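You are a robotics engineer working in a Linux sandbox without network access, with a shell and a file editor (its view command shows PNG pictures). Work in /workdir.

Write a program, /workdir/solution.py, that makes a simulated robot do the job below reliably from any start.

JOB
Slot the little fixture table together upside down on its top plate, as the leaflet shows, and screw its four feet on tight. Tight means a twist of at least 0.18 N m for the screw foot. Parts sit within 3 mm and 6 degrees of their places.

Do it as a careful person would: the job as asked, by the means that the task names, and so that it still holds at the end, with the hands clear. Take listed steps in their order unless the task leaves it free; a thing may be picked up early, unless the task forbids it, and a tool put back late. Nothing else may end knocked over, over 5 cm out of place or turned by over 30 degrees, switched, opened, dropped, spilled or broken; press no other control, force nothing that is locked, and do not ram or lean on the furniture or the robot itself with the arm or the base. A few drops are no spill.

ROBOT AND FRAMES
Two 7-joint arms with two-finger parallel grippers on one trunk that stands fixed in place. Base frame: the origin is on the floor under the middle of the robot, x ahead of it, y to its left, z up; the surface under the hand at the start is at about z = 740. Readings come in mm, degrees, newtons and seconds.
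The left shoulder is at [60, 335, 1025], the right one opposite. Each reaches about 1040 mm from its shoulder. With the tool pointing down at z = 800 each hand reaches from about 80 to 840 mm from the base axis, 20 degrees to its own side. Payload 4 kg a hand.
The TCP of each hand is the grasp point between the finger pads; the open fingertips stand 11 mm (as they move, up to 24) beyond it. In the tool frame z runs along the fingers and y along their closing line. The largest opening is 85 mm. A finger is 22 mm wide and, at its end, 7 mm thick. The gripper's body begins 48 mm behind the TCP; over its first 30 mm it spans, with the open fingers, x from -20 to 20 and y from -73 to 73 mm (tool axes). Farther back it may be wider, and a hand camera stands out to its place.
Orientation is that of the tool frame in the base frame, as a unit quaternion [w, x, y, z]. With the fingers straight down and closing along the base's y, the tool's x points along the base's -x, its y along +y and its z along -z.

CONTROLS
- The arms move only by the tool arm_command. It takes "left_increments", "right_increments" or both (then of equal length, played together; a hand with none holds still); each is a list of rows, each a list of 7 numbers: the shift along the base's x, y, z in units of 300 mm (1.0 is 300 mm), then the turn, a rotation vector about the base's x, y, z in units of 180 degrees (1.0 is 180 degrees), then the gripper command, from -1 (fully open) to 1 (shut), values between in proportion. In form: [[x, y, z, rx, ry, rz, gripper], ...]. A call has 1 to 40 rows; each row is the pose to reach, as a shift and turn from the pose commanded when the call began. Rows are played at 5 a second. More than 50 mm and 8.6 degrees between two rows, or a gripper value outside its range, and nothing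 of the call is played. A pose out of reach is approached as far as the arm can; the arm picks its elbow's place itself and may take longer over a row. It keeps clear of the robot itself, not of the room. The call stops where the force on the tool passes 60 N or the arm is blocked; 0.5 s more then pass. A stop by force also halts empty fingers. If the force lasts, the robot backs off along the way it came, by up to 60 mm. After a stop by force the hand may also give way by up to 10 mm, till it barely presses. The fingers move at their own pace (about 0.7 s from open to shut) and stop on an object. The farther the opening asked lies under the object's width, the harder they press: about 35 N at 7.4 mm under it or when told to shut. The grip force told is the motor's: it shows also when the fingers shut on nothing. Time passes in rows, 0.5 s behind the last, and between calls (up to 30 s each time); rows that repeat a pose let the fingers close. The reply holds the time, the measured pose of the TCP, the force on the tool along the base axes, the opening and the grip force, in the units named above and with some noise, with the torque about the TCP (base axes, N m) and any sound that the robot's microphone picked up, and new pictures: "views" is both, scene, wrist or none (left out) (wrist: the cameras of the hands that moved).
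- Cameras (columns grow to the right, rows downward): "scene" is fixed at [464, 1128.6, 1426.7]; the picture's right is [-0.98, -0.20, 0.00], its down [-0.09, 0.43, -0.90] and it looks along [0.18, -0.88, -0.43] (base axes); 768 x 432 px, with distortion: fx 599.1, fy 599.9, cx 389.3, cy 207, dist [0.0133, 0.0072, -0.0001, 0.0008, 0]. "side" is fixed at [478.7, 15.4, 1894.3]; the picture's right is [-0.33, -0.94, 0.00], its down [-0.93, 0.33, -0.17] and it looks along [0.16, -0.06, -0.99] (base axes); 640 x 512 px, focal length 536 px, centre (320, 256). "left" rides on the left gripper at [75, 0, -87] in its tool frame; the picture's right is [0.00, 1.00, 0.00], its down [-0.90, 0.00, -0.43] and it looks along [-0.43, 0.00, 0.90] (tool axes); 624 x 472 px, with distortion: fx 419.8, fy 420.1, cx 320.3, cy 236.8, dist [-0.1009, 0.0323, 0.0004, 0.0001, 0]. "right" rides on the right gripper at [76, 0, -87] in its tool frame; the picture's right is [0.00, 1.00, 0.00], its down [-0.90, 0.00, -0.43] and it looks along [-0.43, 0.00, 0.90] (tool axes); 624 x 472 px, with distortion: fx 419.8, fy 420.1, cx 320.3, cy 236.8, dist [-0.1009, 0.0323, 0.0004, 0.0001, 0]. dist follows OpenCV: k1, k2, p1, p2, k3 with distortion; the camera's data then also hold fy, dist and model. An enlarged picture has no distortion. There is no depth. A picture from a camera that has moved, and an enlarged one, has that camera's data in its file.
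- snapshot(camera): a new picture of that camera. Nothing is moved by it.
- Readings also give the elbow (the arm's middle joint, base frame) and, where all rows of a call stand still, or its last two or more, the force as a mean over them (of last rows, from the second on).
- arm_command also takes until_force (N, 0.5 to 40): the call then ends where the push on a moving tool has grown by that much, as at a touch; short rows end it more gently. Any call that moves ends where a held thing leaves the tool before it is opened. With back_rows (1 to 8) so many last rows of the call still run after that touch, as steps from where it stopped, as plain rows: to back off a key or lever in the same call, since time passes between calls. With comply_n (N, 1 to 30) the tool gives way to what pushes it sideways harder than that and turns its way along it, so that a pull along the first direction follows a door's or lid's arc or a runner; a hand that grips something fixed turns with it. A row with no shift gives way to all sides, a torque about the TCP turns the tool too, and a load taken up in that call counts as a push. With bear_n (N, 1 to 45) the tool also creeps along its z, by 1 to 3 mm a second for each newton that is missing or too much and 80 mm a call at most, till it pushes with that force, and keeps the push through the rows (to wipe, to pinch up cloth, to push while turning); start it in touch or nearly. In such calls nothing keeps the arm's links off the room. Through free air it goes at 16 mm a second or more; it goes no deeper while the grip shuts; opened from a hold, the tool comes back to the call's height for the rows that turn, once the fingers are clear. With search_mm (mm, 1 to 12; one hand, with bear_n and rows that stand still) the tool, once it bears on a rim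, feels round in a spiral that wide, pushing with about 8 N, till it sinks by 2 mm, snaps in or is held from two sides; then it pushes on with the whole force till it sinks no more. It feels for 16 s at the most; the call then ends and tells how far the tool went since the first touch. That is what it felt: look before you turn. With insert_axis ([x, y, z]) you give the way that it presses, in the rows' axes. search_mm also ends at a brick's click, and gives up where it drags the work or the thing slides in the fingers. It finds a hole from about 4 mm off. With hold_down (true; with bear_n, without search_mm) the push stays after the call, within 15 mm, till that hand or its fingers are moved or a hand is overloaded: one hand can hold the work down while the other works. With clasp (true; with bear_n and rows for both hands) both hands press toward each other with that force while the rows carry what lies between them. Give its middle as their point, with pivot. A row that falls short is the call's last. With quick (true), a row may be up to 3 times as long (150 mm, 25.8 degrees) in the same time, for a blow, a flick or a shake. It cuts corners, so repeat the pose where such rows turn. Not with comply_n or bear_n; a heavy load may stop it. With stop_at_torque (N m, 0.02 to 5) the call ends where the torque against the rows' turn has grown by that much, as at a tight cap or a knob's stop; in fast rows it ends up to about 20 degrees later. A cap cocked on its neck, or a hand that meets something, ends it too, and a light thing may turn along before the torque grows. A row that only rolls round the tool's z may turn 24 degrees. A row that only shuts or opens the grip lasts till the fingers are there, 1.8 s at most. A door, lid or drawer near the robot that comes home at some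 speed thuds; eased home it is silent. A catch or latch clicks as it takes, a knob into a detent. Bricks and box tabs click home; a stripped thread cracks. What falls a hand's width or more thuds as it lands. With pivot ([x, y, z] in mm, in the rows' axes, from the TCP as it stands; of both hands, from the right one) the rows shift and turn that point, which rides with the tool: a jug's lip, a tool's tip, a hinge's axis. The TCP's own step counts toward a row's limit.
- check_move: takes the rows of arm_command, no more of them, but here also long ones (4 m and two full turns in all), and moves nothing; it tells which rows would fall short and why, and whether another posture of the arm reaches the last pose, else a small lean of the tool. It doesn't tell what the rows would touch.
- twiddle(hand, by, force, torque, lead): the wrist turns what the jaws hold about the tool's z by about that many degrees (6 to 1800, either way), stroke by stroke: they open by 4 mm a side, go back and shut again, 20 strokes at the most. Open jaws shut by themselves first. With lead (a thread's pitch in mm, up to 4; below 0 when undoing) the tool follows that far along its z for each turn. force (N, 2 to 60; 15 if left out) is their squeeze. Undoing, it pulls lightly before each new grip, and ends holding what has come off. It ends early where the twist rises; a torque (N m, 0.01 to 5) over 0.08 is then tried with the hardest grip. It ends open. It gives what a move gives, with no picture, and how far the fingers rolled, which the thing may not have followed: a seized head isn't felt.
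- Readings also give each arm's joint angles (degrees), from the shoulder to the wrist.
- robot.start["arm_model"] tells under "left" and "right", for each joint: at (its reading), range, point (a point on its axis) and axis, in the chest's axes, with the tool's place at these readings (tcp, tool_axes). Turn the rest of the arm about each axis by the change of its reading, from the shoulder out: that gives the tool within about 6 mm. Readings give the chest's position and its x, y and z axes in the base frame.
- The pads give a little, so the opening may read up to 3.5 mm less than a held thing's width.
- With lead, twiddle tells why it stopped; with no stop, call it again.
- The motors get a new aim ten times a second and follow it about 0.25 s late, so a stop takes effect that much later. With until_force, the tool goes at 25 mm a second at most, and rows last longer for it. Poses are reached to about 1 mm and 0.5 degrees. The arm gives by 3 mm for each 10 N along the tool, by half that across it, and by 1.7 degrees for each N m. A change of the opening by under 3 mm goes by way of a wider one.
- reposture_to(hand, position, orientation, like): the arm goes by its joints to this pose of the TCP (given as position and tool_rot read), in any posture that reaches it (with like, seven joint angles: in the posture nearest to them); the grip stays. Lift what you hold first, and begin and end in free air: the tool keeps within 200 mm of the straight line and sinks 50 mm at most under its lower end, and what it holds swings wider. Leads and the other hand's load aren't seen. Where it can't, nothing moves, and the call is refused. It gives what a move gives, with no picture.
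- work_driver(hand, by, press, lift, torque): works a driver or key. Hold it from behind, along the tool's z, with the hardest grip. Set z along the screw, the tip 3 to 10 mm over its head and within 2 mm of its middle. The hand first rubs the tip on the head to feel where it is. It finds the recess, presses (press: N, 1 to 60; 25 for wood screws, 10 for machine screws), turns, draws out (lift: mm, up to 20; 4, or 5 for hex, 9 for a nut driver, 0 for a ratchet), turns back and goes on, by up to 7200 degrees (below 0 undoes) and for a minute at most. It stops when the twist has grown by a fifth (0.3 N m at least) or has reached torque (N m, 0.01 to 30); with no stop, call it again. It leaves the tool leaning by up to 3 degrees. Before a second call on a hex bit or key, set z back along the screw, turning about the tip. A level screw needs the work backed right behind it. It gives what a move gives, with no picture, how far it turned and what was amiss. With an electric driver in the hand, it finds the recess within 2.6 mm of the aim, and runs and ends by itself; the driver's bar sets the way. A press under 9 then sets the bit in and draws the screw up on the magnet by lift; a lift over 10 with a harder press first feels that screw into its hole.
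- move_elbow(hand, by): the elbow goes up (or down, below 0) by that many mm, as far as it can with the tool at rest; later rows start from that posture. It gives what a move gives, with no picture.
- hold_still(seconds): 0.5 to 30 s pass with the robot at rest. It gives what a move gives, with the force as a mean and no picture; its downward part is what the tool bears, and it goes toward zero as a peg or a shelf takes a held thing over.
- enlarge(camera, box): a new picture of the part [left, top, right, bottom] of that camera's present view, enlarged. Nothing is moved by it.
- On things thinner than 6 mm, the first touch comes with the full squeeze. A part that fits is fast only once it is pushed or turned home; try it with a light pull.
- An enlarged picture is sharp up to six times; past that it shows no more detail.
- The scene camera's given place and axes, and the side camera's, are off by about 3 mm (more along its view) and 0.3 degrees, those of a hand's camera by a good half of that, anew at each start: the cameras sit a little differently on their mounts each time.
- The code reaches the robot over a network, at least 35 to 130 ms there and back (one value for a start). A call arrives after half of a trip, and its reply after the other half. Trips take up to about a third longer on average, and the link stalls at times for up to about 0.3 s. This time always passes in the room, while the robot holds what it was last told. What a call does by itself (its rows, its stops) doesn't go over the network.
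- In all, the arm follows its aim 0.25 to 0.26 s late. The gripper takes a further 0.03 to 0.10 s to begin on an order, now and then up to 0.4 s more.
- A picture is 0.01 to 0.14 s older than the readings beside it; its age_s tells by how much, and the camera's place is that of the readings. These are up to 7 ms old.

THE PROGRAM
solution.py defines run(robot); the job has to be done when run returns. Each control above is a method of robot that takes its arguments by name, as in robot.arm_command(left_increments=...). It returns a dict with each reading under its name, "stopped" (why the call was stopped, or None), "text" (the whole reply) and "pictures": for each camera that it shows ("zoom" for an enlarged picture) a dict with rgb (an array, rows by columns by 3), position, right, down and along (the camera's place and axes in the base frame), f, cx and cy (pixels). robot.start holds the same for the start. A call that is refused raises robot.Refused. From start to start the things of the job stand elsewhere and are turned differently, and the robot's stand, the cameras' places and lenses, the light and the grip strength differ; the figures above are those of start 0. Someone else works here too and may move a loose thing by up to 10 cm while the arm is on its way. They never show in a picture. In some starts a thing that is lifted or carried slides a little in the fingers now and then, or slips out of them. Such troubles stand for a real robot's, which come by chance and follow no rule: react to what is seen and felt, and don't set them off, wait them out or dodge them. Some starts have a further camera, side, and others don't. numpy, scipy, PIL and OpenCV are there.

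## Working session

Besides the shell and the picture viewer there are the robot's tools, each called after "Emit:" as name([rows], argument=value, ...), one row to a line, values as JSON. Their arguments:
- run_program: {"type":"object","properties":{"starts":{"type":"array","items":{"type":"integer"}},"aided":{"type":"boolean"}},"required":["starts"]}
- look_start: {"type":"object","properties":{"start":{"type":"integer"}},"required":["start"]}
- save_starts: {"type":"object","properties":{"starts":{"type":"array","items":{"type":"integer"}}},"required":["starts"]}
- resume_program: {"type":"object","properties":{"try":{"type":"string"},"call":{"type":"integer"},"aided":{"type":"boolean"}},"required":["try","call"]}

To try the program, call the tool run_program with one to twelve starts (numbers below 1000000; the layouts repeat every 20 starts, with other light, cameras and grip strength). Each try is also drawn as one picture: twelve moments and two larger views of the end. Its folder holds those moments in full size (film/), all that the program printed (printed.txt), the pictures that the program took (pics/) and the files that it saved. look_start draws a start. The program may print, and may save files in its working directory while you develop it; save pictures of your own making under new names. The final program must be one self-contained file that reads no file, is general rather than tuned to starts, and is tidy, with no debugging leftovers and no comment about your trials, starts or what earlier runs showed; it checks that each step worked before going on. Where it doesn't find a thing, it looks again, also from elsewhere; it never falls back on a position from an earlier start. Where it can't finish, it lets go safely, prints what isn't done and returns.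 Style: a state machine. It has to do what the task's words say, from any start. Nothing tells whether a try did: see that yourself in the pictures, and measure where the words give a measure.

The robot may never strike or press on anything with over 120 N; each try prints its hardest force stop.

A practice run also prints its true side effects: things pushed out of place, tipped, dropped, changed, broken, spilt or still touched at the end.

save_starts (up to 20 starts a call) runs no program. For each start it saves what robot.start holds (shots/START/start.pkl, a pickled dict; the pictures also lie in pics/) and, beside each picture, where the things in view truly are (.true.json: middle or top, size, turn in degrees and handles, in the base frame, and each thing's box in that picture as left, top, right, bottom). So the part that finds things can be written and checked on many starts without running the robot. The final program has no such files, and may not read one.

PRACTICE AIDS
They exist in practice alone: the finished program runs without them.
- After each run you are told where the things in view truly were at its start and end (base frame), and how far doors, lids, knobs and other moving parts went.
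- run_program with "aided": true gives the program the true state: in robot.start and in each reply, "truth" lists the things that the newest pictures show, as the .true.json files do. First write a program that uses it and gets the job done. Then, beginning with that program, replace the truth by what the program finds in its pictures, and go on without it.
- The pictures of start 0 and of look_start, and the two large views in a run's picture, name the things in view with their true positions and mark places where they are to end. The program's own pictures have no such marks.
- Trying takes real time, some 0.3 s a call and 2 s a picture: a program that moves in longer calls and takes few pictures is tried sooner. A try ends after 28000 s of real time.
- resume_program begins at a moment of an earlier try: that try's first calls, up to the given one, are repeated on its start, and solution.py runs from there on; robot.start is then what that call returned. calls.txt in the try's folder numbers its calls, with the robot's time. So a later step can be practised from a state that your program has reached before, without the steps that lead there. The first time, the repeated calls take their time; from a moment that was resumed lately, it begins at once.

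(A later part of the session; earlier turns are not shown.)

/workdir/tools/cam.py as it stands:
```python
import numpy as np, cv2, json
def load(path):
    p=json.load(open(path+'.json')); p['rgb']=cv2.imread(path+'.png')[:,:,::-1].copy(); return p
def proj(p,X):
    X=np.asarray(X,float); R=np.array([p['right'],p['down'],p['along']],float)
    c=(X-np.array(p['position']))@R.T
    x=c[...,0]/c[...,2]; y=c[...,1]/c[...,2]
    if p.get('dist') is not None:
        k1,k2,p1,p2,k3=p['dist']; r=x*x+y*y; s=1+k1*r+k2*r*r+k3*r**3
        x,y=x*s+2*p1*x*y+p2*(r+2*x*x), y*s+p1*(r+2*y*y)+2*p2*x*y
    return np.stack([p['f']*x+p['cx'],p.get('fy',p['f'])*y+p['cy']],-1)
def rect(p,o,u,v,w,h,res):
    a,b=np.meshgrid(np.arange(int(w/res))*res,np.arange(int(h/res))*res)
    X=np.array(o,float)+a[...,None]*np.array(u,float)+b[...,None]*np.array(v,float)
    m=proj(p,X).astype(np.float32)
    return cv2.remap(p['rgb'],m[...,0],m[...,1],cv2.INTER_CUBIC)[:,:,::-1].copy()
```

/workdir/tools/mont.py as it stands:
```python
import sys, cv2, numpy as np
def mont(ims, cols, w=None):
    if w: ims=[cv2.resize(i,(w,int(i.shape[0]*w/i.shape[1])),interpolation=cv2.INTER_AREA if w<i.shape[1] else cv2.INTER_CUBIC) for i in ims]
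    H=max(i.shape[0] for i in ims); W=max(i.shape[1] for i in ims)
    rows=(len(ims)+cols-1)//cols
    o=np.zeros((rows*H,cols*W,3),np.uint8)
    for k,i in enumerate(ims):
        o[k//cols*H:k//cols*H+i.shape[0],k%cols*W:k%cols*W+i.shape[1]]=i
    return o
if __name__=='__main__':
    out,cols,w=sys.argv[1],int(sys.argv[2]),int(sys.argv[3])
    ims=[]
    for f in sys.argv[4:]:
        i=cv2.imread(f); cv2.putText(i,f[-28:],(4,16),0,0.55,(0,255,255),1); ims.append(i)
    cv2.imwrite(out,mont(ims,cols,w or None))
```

View /workdir/v/a.png

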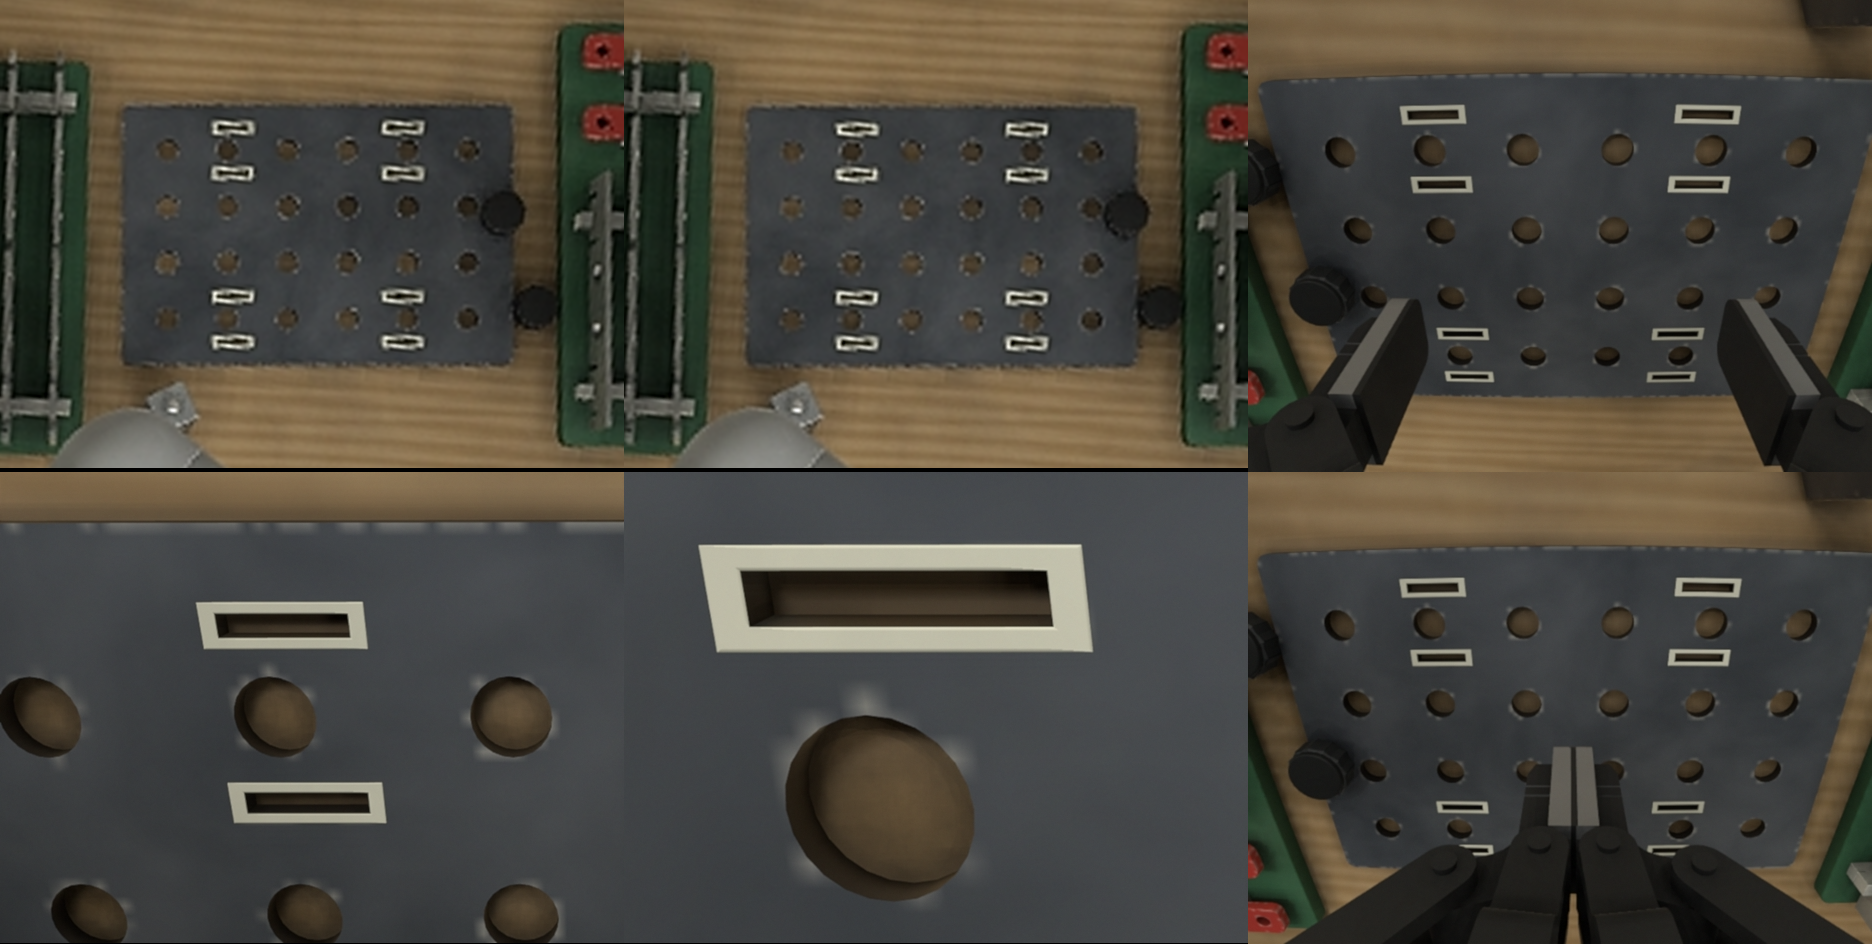

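```bash
cd /workdir; mkdir -p src exp; cat > src/00_head.py <<'E'
"""Slot the fixture table together on its top plate and screw its four feet on.

Units are mm, degrees and newtons.  A pose is a 4 x 4 matrix in the robot's base frame.
"""
import itertools

import cv2
import numpy as np
from scipy import ndimage, optimize
from scipy.spatial.transform import Rotation

X, Y, Z = np.eye(3)


# ---------------------------------------------------------------- poses

def shift(x=0.0, y=0.0, z=0.0):
    pose = np.eye(4)
    pose[:3, 3] = x, y, z
    return pose


def turn(axis, degrees=1.0):
    pose = np.eye(4)
    pose[:3, :3] = cv2.Rodrigues(np.radians(degrees) * np.asarray(axis, float))[0]
    return pose


def inverse(pose):
    return np.linalg.inv(pose)


def carry(pose, points):
    """Points of a pose's own frame in the frame outside; a stack of poses gives a stack."""
    points = np.asarray(points, float)
    origin = pose[..., :3, 3] if points.ndim == 1 else pose[..., None, :3, 3]
    return points @ np.swapaxes(pose[..., :3, :3], -1, -2) + origin


def nudged(pose, step):
    """The pose shifted by step[:3] and turned about its origin by the vector step[3:]."""
    moved = turn(step[3:6]) @ pose
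    moved[:3, 3] = pose[:3, 3] + step[:3]
    return moved


def step_between(start, end):
    rotation = Rotation.from_matrix(end[:3, :3] @ start[:3, :3].T)
    return np.r_[end[:3, 3] - start[:3, 3], rotation.as_rotvec(degrees=True)]


def heading(pose):
    return np.degrees(np.arctan2(pose[1, 0], pose[0, 0]))


def unit(vector):
    return vector / np.maximum(np.linalg.norm(vector, axis=-1, keepdims=True), 1e-12)


def length(vector):
    return np.linalg.norm(vector, axis=-1)


def angle_between(a, b):
    return np.degrees(np.arccos(np.clip(np.sum(unit(a) * unit(b), axis=-1), -1, 1)))


def wrapped(degrees, period=360.0):
    return (degrees + period / 2) % period - period / 2


E
cat > exp/arm0.py <<'E'
import pickle, time
DOWN=turn(Y,180)
def tool(p,az,tilt=0,side=0):
    return shift(*p)@turn(Z,az)@turn(X,side)@turn(Y,-tilt)@DOWN
LOG=[]
class Arm:
    def __init__(s,robot,name,box):
        s.robot=robot; s.name=name; s.box=box; s.g=-1; s.sign=1 if name=='left' else -1
        s.sh=np.array([60,335*s.sign,1025.])
    def rd(s,k): return s.box['r'][s.name+'_'+k]
    @property
    def pose(s):
        q=s.rd('tool_rot'); T=shift(*s.rd('position')); T[:3,:3]=Rotation.from_quat([*q[1:],q[0]]).as_matrix(); return T
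    def j7(s,T):
        w=T[:3,3]-309.5*T[:3,2]; d=w-s.sh; D=min(length(d),734); u=unit(d)
        a=(420.8**2-314.4**2+D*D)/(2*D); h=np.sqrt(420.8**2-a*a)
        out=unit(np.cross(Z,u))*s.sign; up=np.cross(u,out)*s.sign
        e=s.sh+a*u+h*(up*np.cos(.5)+out*np.sin(.5)); f=unit(w-e)
        return -s.sign*np.degrees(np.arctan2(f@T[:3,1],f@T[:3,0]))
    def show(s,tag=''):
        r=s.box['r']; h=s.name
        LOG.append({k:v for k,v in r.items() if k!='pictures'})
        print(h[0],tag,'t',r['t'],s.rd('position'),'F',s.rd('force'),'T',s.rd('torque'),'w',s.rd('grip_width'),s.rd('finger_force'),[l[:260] for l in r['text'].split('\n') if not l.startswith(('left_','right_','chest','t:','truth')) and 'joints allow' not in l])
    def rows(s,poses,g=None,tag='',**kw):
        if g is not None: s.g=g
        T0=s.pose; t=time.time()
        rows=[[*(step_between(T0,T)/[300,300,300,180,180,180]).tolist(),s.g] for T in poses]
        s.box['r']=s.robot.arm_command(**{s.name+'_increments':rows},**kw)
        s.show('%s(%.1fs) err %s'%(tag,time.time()-t,np.round(step_between(poses[-1],s.pose),2).tolist())); return s.box['r']
    def go(s,T=None,g=None,step=40,hold=0,**kw):
        T0=s.pose; T=T0 if T is None else T
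        sw=np.cross(T0[:3,2],T[:3,2]); ang=angle_between(T0[:3,2],T[:3,2]); sw=unit(sw)
        tw=heading(inverse(turn(sw,ang)@T0)@T)
        want=(s.j7(T)-s.rd('joint angles')[6])*s.sign
        if abs(tw)>20: tw=want+wrapped(tw-want)
        d=T[:3,3]-T0[:3,3]
        n=max(1,int(np.ceil(max(length(d)/step,np.hypot(ang,tw)/8.2))))
        P=[nudged(T0,np.r_[d,sw*ang]*k/n)@turn(Z,tw*k/n) for k in list(range(1,n+1))+[n]*hold]
        if len(P)>40:
            s.rows(P[:30],g,**kw); return s.go(T,g,step,hold,**kw)
        return s.rows(P,g,**kw)
    def look(s,target,dist,az,tilt,side=0):
        T=tool([0,0,0],az,tilt,side); along=T[:3,:3]@[-0.4305,0,0.9026]
        T[:3,3]=np.array(target)-dist*along-T[:3,:3]@[75.5,0,-87]
        return T
def arms(robot):
    box={'r':robot.start}; return Arm(robot,'left',box),Arm(robot,'right',box)
E
cat > exp/e1.py <<'E'
def run(robot):
    L,R=arms(robot)
    for A in (R,L):
        s=A.sign
        (L if A is R else R).go(tool([400,-450*s,1000],180-s*0))
        for p,az,tilt,side in [([600,-60,900],180,-25,0),([640,-60,860],180,-10,0),([620,-60+s*40,880],90*s,-10,-s*15),([620,-60+s*10,870],-90*s,5,s*15),([620,-60,880],25*s,0,0)]:
            T=tool(p,az,tilt,-side)
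            A.go(T,hold=1); print('   j',A.rd('joint angles'),round(A.j7(T)))
            A.go(T,hold=1);A.go(T,hold=1)
            r=robot.snapshot(camera=A.name)
            r2=robot.enlarge(camera=A.name,box=[0,0,624,472])
            LOG.append(dict(hand=A.name,pose=A.pose,pic=r['pictures'][A.name],zoom=r2['pictures']['zoom'],keys=list(r)))
    pickle.dump(LOG,open('log.pkl','wb'))
    print('\n'*3000)
E
cat src/00_head.py exp/arm0.py exp/e1.py > solution.py
```

```text
(no output)
```

Emit:
run_program(starts=[19])

```text
start 19: the program ran to its end; ended at 75 s after 52 calls; force stops 0; side effects: none; picture: runs/005_start19/film.png
truly, at the start (base frame, mm): long rib middle [683.0, 244.0, 775.0], turned -1.0 degrees; long rib middle [682.0, 209.0, 775.0], turned -1.0 degrees; long rib middle [682.0, 174.0, 775.0], turned -1.0 degrees; long rib middle [681.0, 139.0, 775.0], turned -1.0 degrees; cross rib middle [643.0, -267.0, 774.0], turned 0.0 degrees; cross rib middle [643.0, -302.0, 774.0], turned 0.0 degrees; cross rib middle [643.0, -337.0, 774.0], turned 0.0 degrees; cross rib middle [643.0, -372.0, 774.0], turned 0.0 degrees; cross rib middle [643.0, -407.0, 774.0], turned 0.0 degrees; stub leg middle [827.0, 384.0, 789.0], turned 37.0 degrees; stub leg middle [672.0, 417.0, 789.0], turned -14.0 degrees; stub leg middle [560.0, 55.0, 789.0], turned 114.0 degrees; stub leg middle [561.0, 391.0, 789.0], turned -176.0 degrees; tie bar middle [781.0, -337.0, 762.0], turned -90.0 degrees; tie bar middle [835.0, -337.0, 762.0], turned -90.0 degrees; screw foot middle [518.0, -483.0, 749.0], turned -25.0 degrees
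truly, at the end (base frame, mm): long rib middle [683.0, 244.0, 775.0], turned -1.0 degrees; long rib middle [682.0, 209.0, 775.0], turned -1.0 degrees; long rib middle [682.0, 174.0, 775.0], turned -1.0 degrees; long rib middle [681.0, 139.0, 775.0], turned -1.0 degrees; cross rib middle [643.0, -267.0, 774.0], turned 0.0 degrees; cross rib middle [643.0, -302.0, 774.0], turned 0.0 degrees; cross rib middle [643.0, -337.0, 774.0], turned 0.0 degrees; cross rib middle [643.0, -372.0, 774.0], turned 0.0 degrees; cross rib middle [643.0, -407.0, 774.0], turned 0.0 degrees; stub leg middle [827.0, 384.0, 789.0], turned 37.0 degrees; stub leg middle [672.0, 417.0, 789.0], turned -14.0 degrees; stub leg middle [560.0, 55.0, 789.0], turned 114.0 degrees; stub leg middle [561.0, 391.0, 789.0], turned -176.0 degrees; tie bar middle [781.0, -337.0, 762.0], turned -90.0 degrees; tie bar middle [835.0, -337.0, 762.0], turned -90.0 degrees; screw foot middle [518.0, -483.0, 749.0], turned -25.0 degrees
```

```bash
cd /workdir; d=$(ls -d runs/*|tail -1); grep -v '^$' $d/printed.txt | cut -c1-110; python3 tools/mont.py v/a.png 5 380 $d/pics/*zoom.png
```

```text
l (1.8s) err [-1.4, 0.8, -0.1, -0.11, 0.34, 0.23] t 5.0 [398.6, 450.8, 999.9] F [0.5, 0.5, -0.1] T [-0.04, 0.0
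r (1.9s) err [-0.7, 0.3, 0.5, 0.11, -0.07, 0.02] t 10.3 [599.3, -59.7, 900.5] F [0.1, -0.2, 0.0] T [-0.01, 0.0
   j [27.3, 35.2, -9.4, 92.3, 33.7, 36.1, -58.6] -77
r (0.7s) err [0.3, -0.3, -0.1, -0.0, -0.07, -0.0] t 11.3 [600.3, -60.3, 899.9] F [0.1, 0.7, -0.4] T [0.03, 0.0
r (0.3s) err [0.3, -0.2, 0.1, 0.0, -0.07, 0.0] t 12.3 [600.3, -60.2, 900.1] F [-0.5, 0.4, -0.5] T [-0.02, -0.0
r (0.5s) err [-0.1, 0.4, -1.8, -0.24, 0.13, 0.09] t 13.6 [639.9, -59.6, 858.2] F [0.6, 0.7, -0.2] T [0.0, 0.04
   j [18.3, 49.7, -18.2, 68.4, 22.6, 56.7, -40.5] -51
r (0.4s) err [0.2, -0.5, 1.3, -0.24, 0.13, 0.09] t 14.6 [640.2, -60.5, 861.3] F [-0.1, 0.4, -0.3] T [0.01, 0.0
r (0.4s) err [-0.4, 0.1, 0.1, 0.14, -0.33, -0.33] t 15.6 [639.6, -59.9, 860.1] F [0.0, 0.1, -0.1] T [0.0, 0.0,
r (1.3s) err [0.6, 1.1, 0.9, 0.07, 0.08, 0.09] t 18.9 [620.6, -98.9, 880.9] F [-0.3, 0.1, -0.5] T [0.01, 0.04,
   j [2.1, 64.6, -46.2, 43.7, 24.5, 90.4, 57.5] 62
r (0.4s) err [-0.2, -0.4, 0.0, 0.07, 0.1, 0.01] t 19.9 [619.8, -100.4, 880.0] F [0.4, -0.3, -1.1] T [0.0, -0.0
r (0.4s) err [-0.6, -0.4, -1.0, 0.07, 0.1, 0.01] t 20.8 [619.4, -100.4, 879.0] F [-0.1, -0.7, 0.3] T [0.0, 0.0
r (1.9s) err [0.6, 0.7, 0.0, 0.32, -0.28, 0.03] t 26.1 [620.6, -69.3, 870.0] F [-0.1, 0.1, -0.4] T [-0.03, 0.0
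   j [16.8, 62.4, -10.8, 38.1, -1.0, 91.6, -113.4] -121
r (0.7s) err [-0.3, 0.0, -0.8, -0.01, 0.22, 0.01] t 27.1 [619.7, -70.0, 869.2] F [-0.1, 0.6, -0.1] T [-0.03, 0
r (0.4s) err [0.3, -1.0, 1.1, 0.07, 0.13, 0.0] t 28.1 [620.3, -71.0, 871.1] F [0.7, 0.1, -0.5] T [-0.03, -0.02
r (2.5s) err [0.3, -0.1, -1.1, -0.02, -0.11, -0.07] t 35.2 [620.3, -60.1, 878.9] F [0.4, -0.1, 0.3] T [0.02, -
   j [6.1, 60.4, -53.7, 57.4, 45.4, 80.3, 105.3] 113
r (0.6s) err [-0.1, 1.1, 0.4, -0.02, -0.11, -0.07] t 36.2 [619.9, -58.9, 880.4] F [0.9, -0.3, 0.1] T [0.02, 0.
r (0.4s) err [0.0, -0.4, 0.4, -0.02, -0.11, -0.18] t 37.1 [620.0, -60.4, 880.4] F [-0.5, 0.3, -0.3] T [0.0, 0.
r (1.6s) err [0.2, 0.5, 0.3, 0.34, -0.34, 0.11] t 41.7 [400.2, -449.5, 1000.3] F [-0.2, -0.2, -0.3] T [0.01, 0
l (1.8s) err [1.2, -0.3, 0.6, 0.0, -0.18, 0.0] t 45.4 [601.2, -60.3, 900.6] F [-0.8, 0.5, -0.1] T [0.0, 0.01, 
   j [51.1, 43.7, 14.2, 75.4, 10.1, 43.3, -48.6] -77
l (0.4s) err [1.1, -0.4, -0.4, 0.0, -0.18, 0.0] t 46.4 [601.1, -60.4, 899.6] F [-0.6, 0.9, -0.4] T [0.0, -0.01
l (0.4s) err [-0.9, 0.4, 0.5, 0.0, -0.18, 0.0] t 47.3 [599.1, -59.6, 900.5] F [-0.1, -0.6, -0.7] T [0.06, -0.0
l (0.7s) err [-1.1, 1.3, -2.1, 0.24, 0.13, -0.09] t 48.7 [638.9, -58.7, 857.9] F [0.1, 1.2, 0.0] T [0.06, -0.0
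   j [38.4, 57.0, 5.4, 49.7, 1.5, 65.4, -36.2] -52
l (0.5s) err [0.5, -1.2, 0.9, 0.12, 0.02, -0.1] t 49.7 [640.5, -61.2, 860.9] F [0.0, 0.0, 0.2] T [-0.01, 0.0, 
l (0.4s) err [-0.2, 0.3, 0.8, -0.26, 0.13, 0.32] t 50.7 [639.8, -59.7, 860.8] F [0.7, -0.2, -0.3] T [0.0, -0.0
l (1.3s) err [1.0, -0.6, 0.1, -0.12, 0.39, -0.35] t 54.0 [621.0, -20.6, 880.1] F [0.1, -0.5, -1.2] T [-0.04, 0
   j [21.6, 69.9, -19.9, 21.3, 2.2, 98.3, 59.1] 56
l (0.7s) err [-0.1, 0.8, 0.0, 0.05, -0.13, 0.24] t 55.0 [619.9, -19.2, 880.0] F [0.4, 0.2, -0.2] T [0.01, -0.0
l (0.4s) err [0.4, -0.3, 0.0, 0.05, -0.13, 0.24] t 55.9 [620.4, -20.3, 880.0] F [0.1, 0.1, -0.3] T [-0.03, -0.
l (3.5s) err [-3.4, 3.7, -0.3, -5.98, -2.49, -19.41] t 62.7 [616.6, -46.3, 869.7] F [-1.0, 0.9, -0.4] T [-0.01
   j [28.8, 77.9, 24.2, 1.1, -36.9, 110.6, -102.1] -124
l (1.1s) err [-4.0, 3.2, -0.2, -3.96, -1.9, -12.6] t 64.2 [616.0, -46.8, 869.8] F [0.8, 0.5, 0.2] T [0.01, 0.0
l (1.0s) err [-3.6, 3.5, -0.6, -2.21, -1.27, -6.29] t 66.1 [616.4, -46.5, 869.4] F [0.0, -0.2, 0.8] T [0.0, 0.
l (3.2s) err [0.3, -0.8, 0.3, 0.16, -0.2, -0.18] t 73.1 [620.3, -60.8, 880.3] F [-0.5, -0.6, 0.2] T [-0.03, -0
   j [39.2, 61.6, 16.1, 35.5, -13.9, 83.9, 125.2] 111
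l (0.8s) err [0.2, 0.2, 0.3, -0.16, 0.2, -0.04] t 74.0 [620.2, -59.8, 880.3] F [-0.4, -0.6, -0.2] T [0.0, -0.0
l (0.4s) err [0.0, 0.2, -1.0, -0.16, 0.2, -0.04] t 75.0 [620.0, -59.8, 879.0] F [-0.4, 0.3, 0.5] T [0.01, -0.0
```

View /workdir/v/a.png

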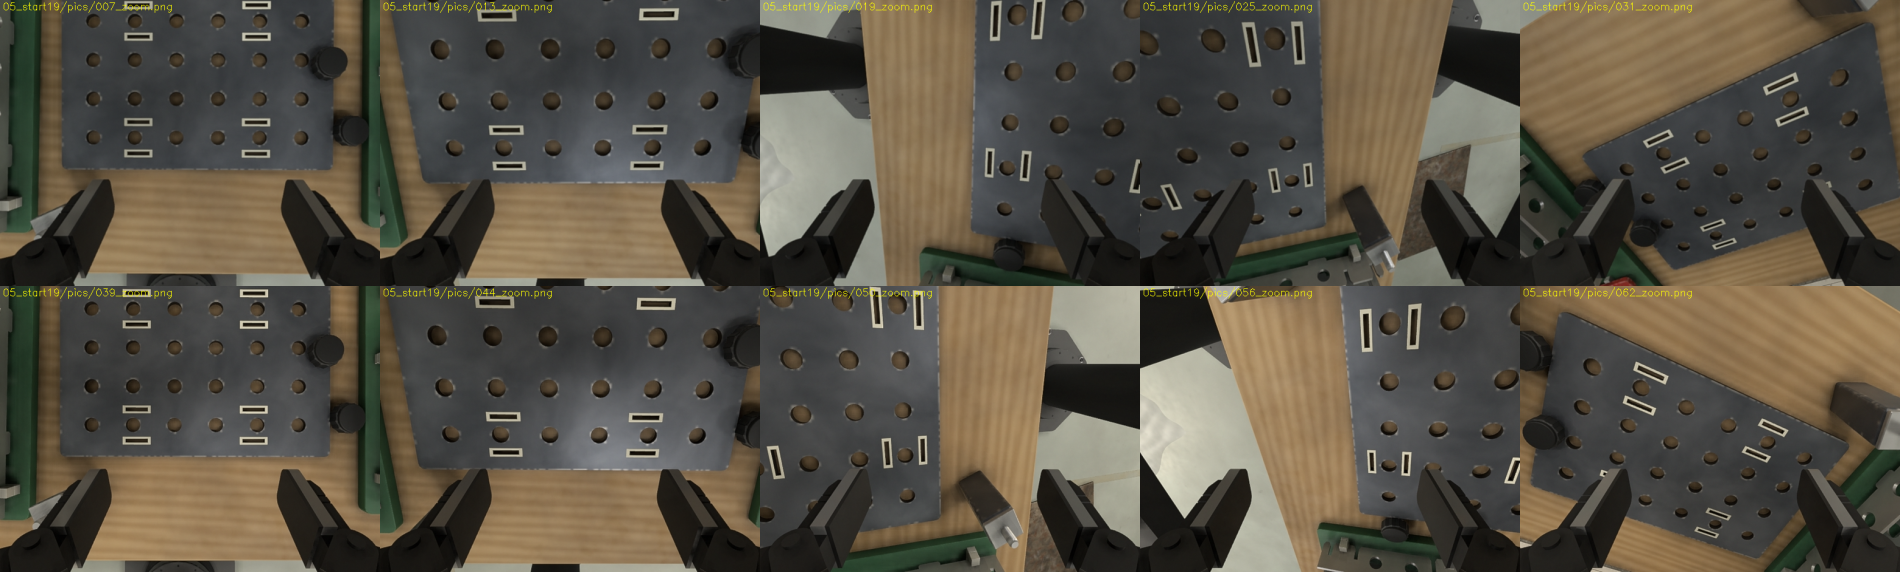

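```bash
cd /workdir; cat > exp/e2.py <<'E'
def run(robot):
    L,R=arms(robot)
    R.go(tool([600,-100,880],180),hold=1)
    def raw(rows,**kw):
        r=robot.arm_command(right_increments=[[*(np.array(x,float)/[300,300,300,180,180,180]).tolist(),-1] for x in rows],**kw); R.box['r']=r
        return r
    def series(name,moves,n=1,hold=0,**kw):
        T0=R.pose; acc=np.zeros(6); out=[]
        for m in moves:
            m=np.array(m,float); raw([m*k/n for k in list(range(1,n+1))+[n]*hold],**kw); acc+=m
            out.append(step_between(T0,R.pose)-acc)
        print(name); 
        for k in range(6): print('   ',' '.join('%5.2f'%v for v in np.array(out)[:,k]))
    z=lambda d:[0,0,d,0,0,0]
    series('z10',[z(10),z(-10)]*6)
    series('z2',[z(2),z(-2)]*4)
    series('z10 slow',[z(10),z(-10)]*4,n=8,hold=2,until_force=10)
    series('zero',[z(0)]*3)
    series('x.2',[[.2,0,0,0,0,0]]*8)
    series('x.45',[[.45,0,0,0,0,0]]*8)
    series('x.7',[[.7,0,0,0,0,0]]*8)
    series('rz.15',[[0,0,0,0,0,.15]]*6)
    series('rz1',[[0,0,0,0,0,1],[0,0,0,0,0,-1]]*3)
    print('\n'*3000)
E
cat src/00_head.py exp/arm0.py exp/e2.py > solution.py
cat > exp/ba.py <<'E'
import sys,pickle; sys.path.insert(0,'tools')
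exec(open('src/00_head.py').read())
from cam import proj
LOG=[l for l in pickle.load(open('runs/005_start19/log.pkl','rb')) if 'hand' in l]
print(LOG[0]['keys'])
def campose(p):
    T=shift(*p['position']); T[:3,:3]=Rotation.from_matrix(np.array([p['right'],p['down'],p['along']]).T).as_matrix(); return T
for l in LOG[::2]:
    M=inverse(l['pose'])@campose(l['pic']); print(l['hand'],M[:3,3].round(2),M[:3,2].round(4),M[:3,0].round(4),l['zoom']['f'],l['zoom']['cx'],l['zoom']['cy'],l['zoom']['rgb'].shape, np.array(l['pic']['position'])-l['zoom']['position'])
for kind in ['pic','zoom']:
    def model(q):
        a,b,c,w,ln,wi,li=q[16:23]; P=[];N=[];S=[]
        for x in (-a,-b,b,a):
            for y in (-c,c):
                for (W,Ln,s) in ((w,ln,-1),(wi,li,1)):
                    for sg in (-1,1):
                        for t in np.linspace(-.4,.4,7): P.append([x+sg*W/2,y+t*Ln,0]);N.append([sg,0,0]);S.append(s)
                        for t in np.linspace(-.2,.2,3): P.append([x+t*W,y+sg*Ln/2,0]);N.append([0,sg,0]);S.append(s)
        T=shift(*q[:3])@turn(Z,q[3]); return carry(T,P),np.array(N)@T[:3,:3].T,np.array(S)
    def pr(l,q,P):
        e=q[4:10] if l['hand']=='left' else q[10:16]
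        T=campose(l[kind])@shift(*e[:3])@turn(e[3:]); p=dict(l[kind]); p.update(position=T[:3,3],right=T[:3,0],down=T[:3,1],along=T[:3,2]); return proj(p,P)+q[23:25]
    q=np.r_[700,-65,746,0,np.zeros(12),83,48,65,10,31,5.3,26.5,0,0]
    for it,rng in enumerate([5,5,4,3,2,2,1.5]):
        obs=[]; P,N,S=model(q)
        for l in LOG:
            g=cv2.GaussianBlur((l[kind]['rgb'].astype(np.float32).mean(2)),(0,0),.6)
            uv=pr(l,q,P); t=unit(pr(l,q,P+np.cross(Z,N))-uv); n=np.c_[-t[:,1],t[:,0]]; n*=np.sign(np.sum(n*(pr(l,q,P+N)-uv),1))[:,None]
            if it==0:
                best=max(((np.sum(S*(ndimage.map_coordinates(g,(uv+[dx,dy]+n)[:,::-1].T,order=1)-ndimage.map_coordinates(g,(uv+[dx,dy]-n)[:,::-1].T,order=1))),dx,dy) for dx in range(-20,21) for dy in range(-20,21))); uv=uv+best[1:]
            s=np.arange(-rng-.5,rng+.51,.1); Q=uv[:,None]+s[:,None]*n[:,None]
            v=ndimage.map_coordinates(g,[Q[...,1],Q[...,0]],order=3,mode='nearest'); d=(v[:,10:]-v[:,:-10])*S[:,None]; k=d.argmax(1)
            ok=(d.max(1)>15)&(uv[:,0]>3)&(uv[:,1]>3)&(uv[:,0]<620)&(uv[:,1]<467)
            obs.append((ok,uv+s[k+5][:,None]*n,n))
        def res(q,split=False):
            P,_,_=model(q); r=[np.sum((pr(l,q,P)-u)*n,1)[ok] for l,(ok,u,n) in zip(LOG,obs)]
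            return r if split else np.concatenate(r+[q[23:25]*.1])
        q=optimize.least_squares(res,q,loss='soft_l1',f_scale=.3).x
    np.set_printoptions(suppress=True,precision=2,linewidth=150)
    print(kind,q[:4],q[4:10],q[10:16],q[16:]); print([(len(r),round(float(np.median(abs(r))),2)) for r in res(q,True)])
E
python3 exp/ba.py
```

```text
['stopped', 'text', 'taken', 'pictures']
right [ 74.44   1.2  -87.61] [-4.299e-01 -5.000e-04  9.029e-01] [0.0013 1.     0.0012] 390.0 320.5 236.6 (471, 624, 3) [0.  0.  0.1]
right [ 74.28  -0.32 -87.18] [-4.318e-01  8.000e-04  9.020e-01] [ 9.e-04  1.e+00 -5.e-04] 390.0 320.5 236.6 (471, 624, 3) [0. 0. 0.]
right [ 75.46  -1.27 -86.95] [-4.304e-01  8.000e-04  9.027e-01] [ 1.1e-03  1.0e+00 -4.0e-04] 390.0 320.5 236.6 (471, 624, 3) [0. 0. 0.]
left [ 75.74  -0.52 -87.62] [-4.301e-01  4.000e-04  9.028e-01] [ 4.e-04  1.e+00 -3.e-04] 390.0 320.5 236.6 (471, 624, 3) [-0.1  0.   0. ]
left [ 75.82   0.1  -87.48] [-0.4317  0.0017  0.902 ] [ 0.0016  1.     -0.0011] 390.0 320.5 236.6 (471, 624, 3) [0. 0. 0.]
pic [700.6  -60.74 746.04  -0.34] [-1.23 -1.39  0.75  0.14 -0.21  0.27] [-1.93 -1.94 -0.31 -0.29 -0.67  0.15] [82.54 47.54 65.4   8.71 31.3   4.22 24.87 -5.12 -1.05]
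[(254, 0.3), (240, 0.48), (148, 0.32), (175, 0.48), (206, 1.12), (280, 0.3), (240, 0.38), (189, 0.15), (180, 0.4), (254, 0.79)]
zoom [700.57 -60.71 746.1   -0.32] [-0.96 -1.19  0.79  0.13 -0.04  0.26] [-1.43 -1.68 -0.4  -0.3  -0.56  0.11] [82.5  47.51 65.36  8.72 31.3   4.2  24.81 -3.2  -0.67]
[(306, 0.27), (240, 0.49), (172, 0.34), (176, 0.61), (214, 1.11), (320, 0.29), (240, 0.43), (197, 0.16), (190, 0.34), (254, 0.87)]
```

Emit:
run_program(starts=[19])

```text
start 19: the program ran to its end; ended at 72 s after 68 calls; force stops 0; side effects: none; picture: runs/006_start19/film.png
truly, at the start (base frame, mm): long rib middle [683.0, 244.0, 775.0], turned -1.0 degrees; long rib middle [682.0, 209.0, 775.0], turned -1.0 degrees; long rib middle [682.0, 174.0, 775.0], turned -1.0 degrees; long rib middle [681.0, 139.0, 775.0], turned -1.0 degrees; cross rib middle [643.0, -267.0, 774.0], turned 0.0 degrees; cross rib middle [643.0, -302.0, 774.0], turned 0.0 degrees; cross rib middle [643.0, -337.0, 774.0], turned 0.0 degrees; cross rib middle [643.0, -372.0, 774.0], turned 0.0 degrees; cross rib middle [643.0, -407.0, 774.0], turned 0.0 degrees; stub leg middle [827.0, 384.0, 789.0], turned 37.0 degrees; stub leg middle [672.0, 417.0, 789.0], turned -14.0 degrees; stub leg middle [560.0, 55.0, 789.0], turned 114.0 degrees; stub leg middle [561.0, 391.0, 789.0], turned -176.0 degrees; tie bar middle [781.0, -337.0, 762.0], turned -90.0 degrees; tie bar middle [835.0, -337.0, 762.0], turned -90.0 degrees; screw foot middle [518.0, -483.0, 749.0], turned -25.0 degrees
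truly, at the end (base frame, mm): long rib middle [683.0, 244.0, 775.0], turned -1.0 degrees; long rib middle [682.0, 209.0, 775.0], turned -1.0 degrees; long rib middle [682.0, 174.0, 775.0], turned -1.0 degrees; long rib middle [681.0, 139.0, 775.0], turned -1.0 degrees; cross rib middle [643.0, -267.0, 774.0], turned 0.0 degrees; cross rib middle [643.0, -302.0, 774.0], turned 0.0 degrees; cross rib middle [643.0, -337.0, 774.0], turned 0.0 degrees; cross rib middle [643.0, -372.0, 774.0], turned 0.0 degrees; cross rib middle [643.0, -407.0, 774.0], turned 0.0 degrees; stub leg middle [827.0, 384.0, 789.0], turned 37.0 degrees; stub leg middle [672.0, 417.0, 789.0], turned -14.0 degrees; stub leg middle [560.0, 55.0, 789.0], turned 114.0 degrees; stub leg middle [561.0, 391.0, 789.0], turned -176.0 degrees; tie bar middle [781.0, -337.0, 762.0], turned -90.0 degrees; tie bar middle [835.0, -337.0, 762.0], turned -90.0 degrees; screw foot middle [518.0, -483.0, 749.0], turned -25.0 degrees
```

```bash
cd /workdir; d=$(ls -d runs/*|tail -1); grep -v '^$' $d/printed.txt | cut -c1-110
```

```text
r (2.0s) err [-0.8, 0.8, 0.4, 0.23, -0.0, 0.23] t 5.2 [599.2, -99.2, 880.4] F [0.7, 0.5, -0.3] T [-0.02, 0.01,
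z10
    -0.10  0.90 -0.50  0.30  0.70  0.40  0.30  0.90  1.50  1.50  1.20  1.10
    -0.90 -1.60 -0.90 -0.80 -1.10 -1.00  0.00 -1.30 -1.20 -0.90 -1.30 -1.20
    -1.00 -1.10 -0.80 -1.00 -0.50 -0.70  0.00 -0.20 -0.10 -0.10 -0.80 -0.80
     0.00  0.00  0.00  0.00  0.00  0.00  0.00  0.00  0.00  0.00  0.00  0.00
     0.00  0.00  0.00  0.00  0.00  0.00  0.00  0.00  0.00  0.00  0.00  0.00
     0.00  0.00  0.00  0.00  0.00  0.00  0.00  0.00  0.00  0.00  0.00  0.00
z2
    -0.40 -0.20  0.10 -1.10 -0.40  0.30  0.00 -0.60
    -0.20 -0.20  0.20  0.70  1.10  0.10  0.00  1.00
     0.30 -0.20  0.30 -0.20  0.50  0.10  0.40  0.40
     0.00  0.00  0.00  0.00  0.00  0.00  0.00  0.00
     0.00  0.00  0.00  0.00  0.00  0.00  0.00  0.00
     0.00  0.00  0.00  0.00  0.00  0.00  0.00  0.00
z10 slow
     0.50 -0.20  0.70  0.40  0.50  0.60  0.50  0.20
    -0.70 -0.90 -0.90 -0.60 -0.80 -0.60 -0.70 -0.40
     0.40  0.50  0.80  0.80  0.50  0.10 -0.30 -0.50
     0.00  0.00  0.00  0.00  0.00  0.00  0.00  0.00
     0.00  0.00  0.00  0.00  0.00  0.00  0.00  0.00
     0.00  0.00  0.00  0.00  0.00  0.00  0.00  0.00
zero
     0.00  0.00  0.00
     0.00  0.00  0.00
     0.20  0.10  0.10
     0.00  0.00  0.00
     0.00  0.00  0.00
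     0.00  0.00  0.00
x.2
    -0.20 -0.40 -0.20 -0.20 -0.40 -0.60 -0.80 -1.00
     0.00  0.00  0.30  0.20  0.20  0.20  0.20  0.20
     0.10  0.00 -0.10  0.40  0.30  0.30  0.30  0.30
     0.00  0.00 -0.00  0.00  0.00  0.00  0.00  0.00
     0.00  0.00  0.11  0.00  0.00  0.00  0.00  0.00
     0.00  0.00  0.00  0.00  0.00  0.00  0.00  0.00
x.45
     0.25  1.30  2.45  1.90  1.45  1.40  1.55  2.00
     0.50  0.10 -0.10  0.00  0.00  0.10 -1.00 -0.20
     0.10  0.20  0.00 -0.20 -0.10  0.10  0.10  0.20
     0.00  0.00  0.00  0.00  0.00  0.00  0.00  0.00
     0.00  0.00  0.00  0.00  0.00  0.00  0.00  0.00
     0.00  0.00  0.00  0.00  0.00  0.00  0.00  0.00
x.7
    -0.70 -0.70 -0.80 -0.60  0.20 -0.60 -0.30 -1.00
    -0.10  0.40 -0.50  0.10 -0.40 -0.30  0.40  0.30
     0.00 -0.20  0.00 -0.30 -0.20 -0.10 -0.10 -0.10
     0.00  0.00  0.00  0.00  0.00  0.00  0.00  0.00
     0.00  0.00  0.00  0.00  0.00  0.00  0.00  0.00
     0.00  0.00  0.00  0.00  0.00  0.00  0.00  0.00
rz.15
     0.00  0.80  0.70  0.40  0.60  0.60
     0.00  0.50  0.20 -1.20 -0.40 -0.40
     0.10 -0.60  0.50 -0.80 -0.20 -0.20
     0.00  0.00  0.00 -0.00 -0.00 -0.00
     0.00  0.00  0.00 -0.00 -0.00 -0.00
    -0.15 -0.30 -0.45 -0.14 -0.29 -0.44
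rz1
     0.10  0.70  0.00 -0.10  0.10 -0.10
    -0.10 -0.60  0.30  0.30  0.30  0.40
     0.10 -0.10  0.10 -0.20  0.20 -0.10
     0.00 -0.00  0.00 -0.00  0.00  0.00
    -0.00 -0.00 -0.00 -0.00 -0.00 -0.00
     0.37  0.46  0.37  0.46  0.15  0.23
```

```bash
cd /workdir; cat > exp/e2.py <<'E'
def run(robot):
    L,R=arms(robot)
    R.go(tool([620,-100,900],180,-25),hold=1)
    out=[]
    def raw(rows,**kw):
        r=robot.arm_command(right_increments=[[*(np.array(x,float)/[300,300,300,180,180,180]).tolist(),-1] for x in rows],views='wrist',**kw); R.box['r']=r
        return r
    acc=np.zeros(6)
    def series(name,moves,n=1,hold=0,**kw):
        for m in moves:
            m=np.array(m,float); r=raw([m*k/n for k in list(range(1,n+1))+[n]*hold],**kw); acc[:]+=m
            out.append((name,acc.copy(),R.pose,r['pictures']['right'],R.rd('joint angles')))
    z=lambda d:[0,0,d,0,0,0]
    series('zero',[z(0)]*2)
    series('z10',[z(10),z(-10)]*4)
    series('z10 slow',[z(10),z(-10)]*2,n=8,hold=2,until_force=10)
    series('x.2',[[.2,0,0,0,0,0]]*8)
    series('x.45',[[-.45,0,0,0,0,0]]*6)
    series('rz.15',[[0,0,0,0,0,.15]]*6)
    series('rz1',[[0,0,0,0,0,1],[0,0,0,0,0,-1]]*3)
    series('big',[[30,0,0,0,0,0],[0,30,0,0,0,0],[-30,0,0,0,0,0],[0,-30,0,0,0,0]]*2)
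    pickle.dump(out,open('log.pkl','wb'))
    print('\n'*3000)
E
cat src/00_head.py exp/arm0.py exp/e2.py > solution.py
cat > exp/pnp.py <<'E'
import sys,pickle,glob; sys.path.insert(0,'tools')
exec(open('src/00_head.py').read())
from cam import proj
LOG=pickle.load(open(sorted(glob.glob('runs/*'))[-1]+'/log.pkl','rb'))
def campose(p):
    T=shift(*p['position']); T[:3,:3]=Rotation.from_matrix(np.array([p['right'],p['down'],p['along']]).T).as_matrix(); return T
def pr(p,T,P):
    p=dict(p); p.update(position=T[:3,3],right=T[:3,0],down=T[:3,1],along=T[:3,2]); return proj(p,P)
P=np.array([[700+x,-60+y,746] for x in(-82.5,-47.5,47.5,82.5) for y in (-80,-50,50,80)]+[[700+x*43.3,-60+y*46.2,746] for x in (-1.5,-.5,.5,1.5) for y in (-1.5,-.5,.5,1.5,2.5)])
p0=LOG[0][3]; C0=campose(p0); uv0=pr(p0,C0,P).astype(np.float32); g=lambda p:cv2.cvtColor(p['rgb'],cv2.COLOR_RGB2GRAY)
T0=LOG[0][2]; M=inverse(C0)@T0
f=lambda v:' '.join('%5.2f'%x for x in v)
print('true-cmd | reading-cmd | camreading-cmd')
for name,acc,T,p,j in LOG:
    C=campose(p); uv,st,_=cv2.calcOpticalFlowPyrLK(g(p0),g(p),uv0,pr(p,C,P).astype(np.float32),winSize=(29,29),maxLevel=0,flags=cv2.OPTFLOW_USE_INITIAL_FLOW)
    r=optimize.least_squares(lambda q:np.r_[(pr(p,nudged(nudged(T0,acc),q)@inverse(M),P)-uv).ravel(),q[3:5]*1],np.zeros(6),loss='cauchy',f_scale=.15)
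    print('%-9s'%name,f(r.x),'|',f(step_between(T0,T)-acc),'|',f(step_between(nudged(T0,acc)@inverse(M),C)))
E
```

```text
(no output)
```

Emit:
run_program(starts=[19])

```text
start 19: the program ran to its end; ended at 52 s after 49 calls; force stops 0; side effects: none; picture: runs/007_start19/film.png
truly, at the start (base frame, mm): long rib middle [683.0, 244.0, 775.0], turned -1.0 degrees; long rib middle [682.0, 209.0, 775.0], turned -1.0 degrees; long rib middle [682.0, 174.0, 775.0], turned -1.0 degrees; long rib middle [681.0, 139.0, 775.0], turned -1.0 degrees; cross rib middle [643.0, -267.0, 774.0], turned 0.0 degrees; cross rib middle [643.0, -302.0, 774.0], turned 0.0 degrees; cross rib middle [643.0, -337.0, 774.0], turned 0.0 degrees; cross rib middle [643.0, -372.0, 774.0], turned 0.0 degrees; cross rib middle [643.0, -407.0, 774.0], turned 0.0 degrees; stub leg middle [827.0, 384.0, 789.0], turned 37.0 degrees; stub leg middle [672.0, 417.0, 789.0], turned -14.0 degrees; stub leg middle [560.0, 55.0, 789.0], turned 114.0 degrees; stub leg middle [561.0, 391.0, 789.0], turned -176.0 degrees; tie bar middle [781.0, -337.0, 762.0], turned -90.0 degrees; tie bar middle [835.0, -337.0, 762.0], turned -90.0 degrees; screw foot middle [518.0, -483.0, 749.0], turned -25.0 degrees
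truly, at the end (base frame, mm): long rib middle [683.0, 244.0, 775.0], turned -1.0 degrees; long rib middle [682.0, 209.0, 775.0], turned -1.0 degrees; long rib middle [682.0, 174.0, 775.0], turned -1.0 degrees; long rib middle [681.0, 139.0, 775.0], turned -1.0 degrees; cross rib middle [643.0, -267.0, 774.0], turned 0.0 degrees; cross rib middle [643.0, -302.0, 774.0], turned 0.0 degrees; cross rib middle [643.0, -337.0, 774.0], turned 0.0 degrees; cross rib middle [643.0, -372.0, 774.0], turned 0.0 degrees; cross rib middle [643.0, -407.0, 774.0], turned 0.0 degrees; stub leg middle [827.0, 384.0, 789.0], turned 37.0 degrees; stub leg middle [672.0, 417.0, 789.0], turned -14.0 degrees; stub leg middle [560.0, 55.0, 789.0], turned 114.0 degrees; stub leg middle [561.0, 391.0, 789.0], turned -176.0 degrees; tie bar middle [781.0, -337.0, 762.0], turned -90.0 degrees; tie bar middle [835.0, -337.0, 762.0], turned -90.0 degrees; screw foot middle [518.0, -483.0, 749.0], turned -25.0 degrees
```

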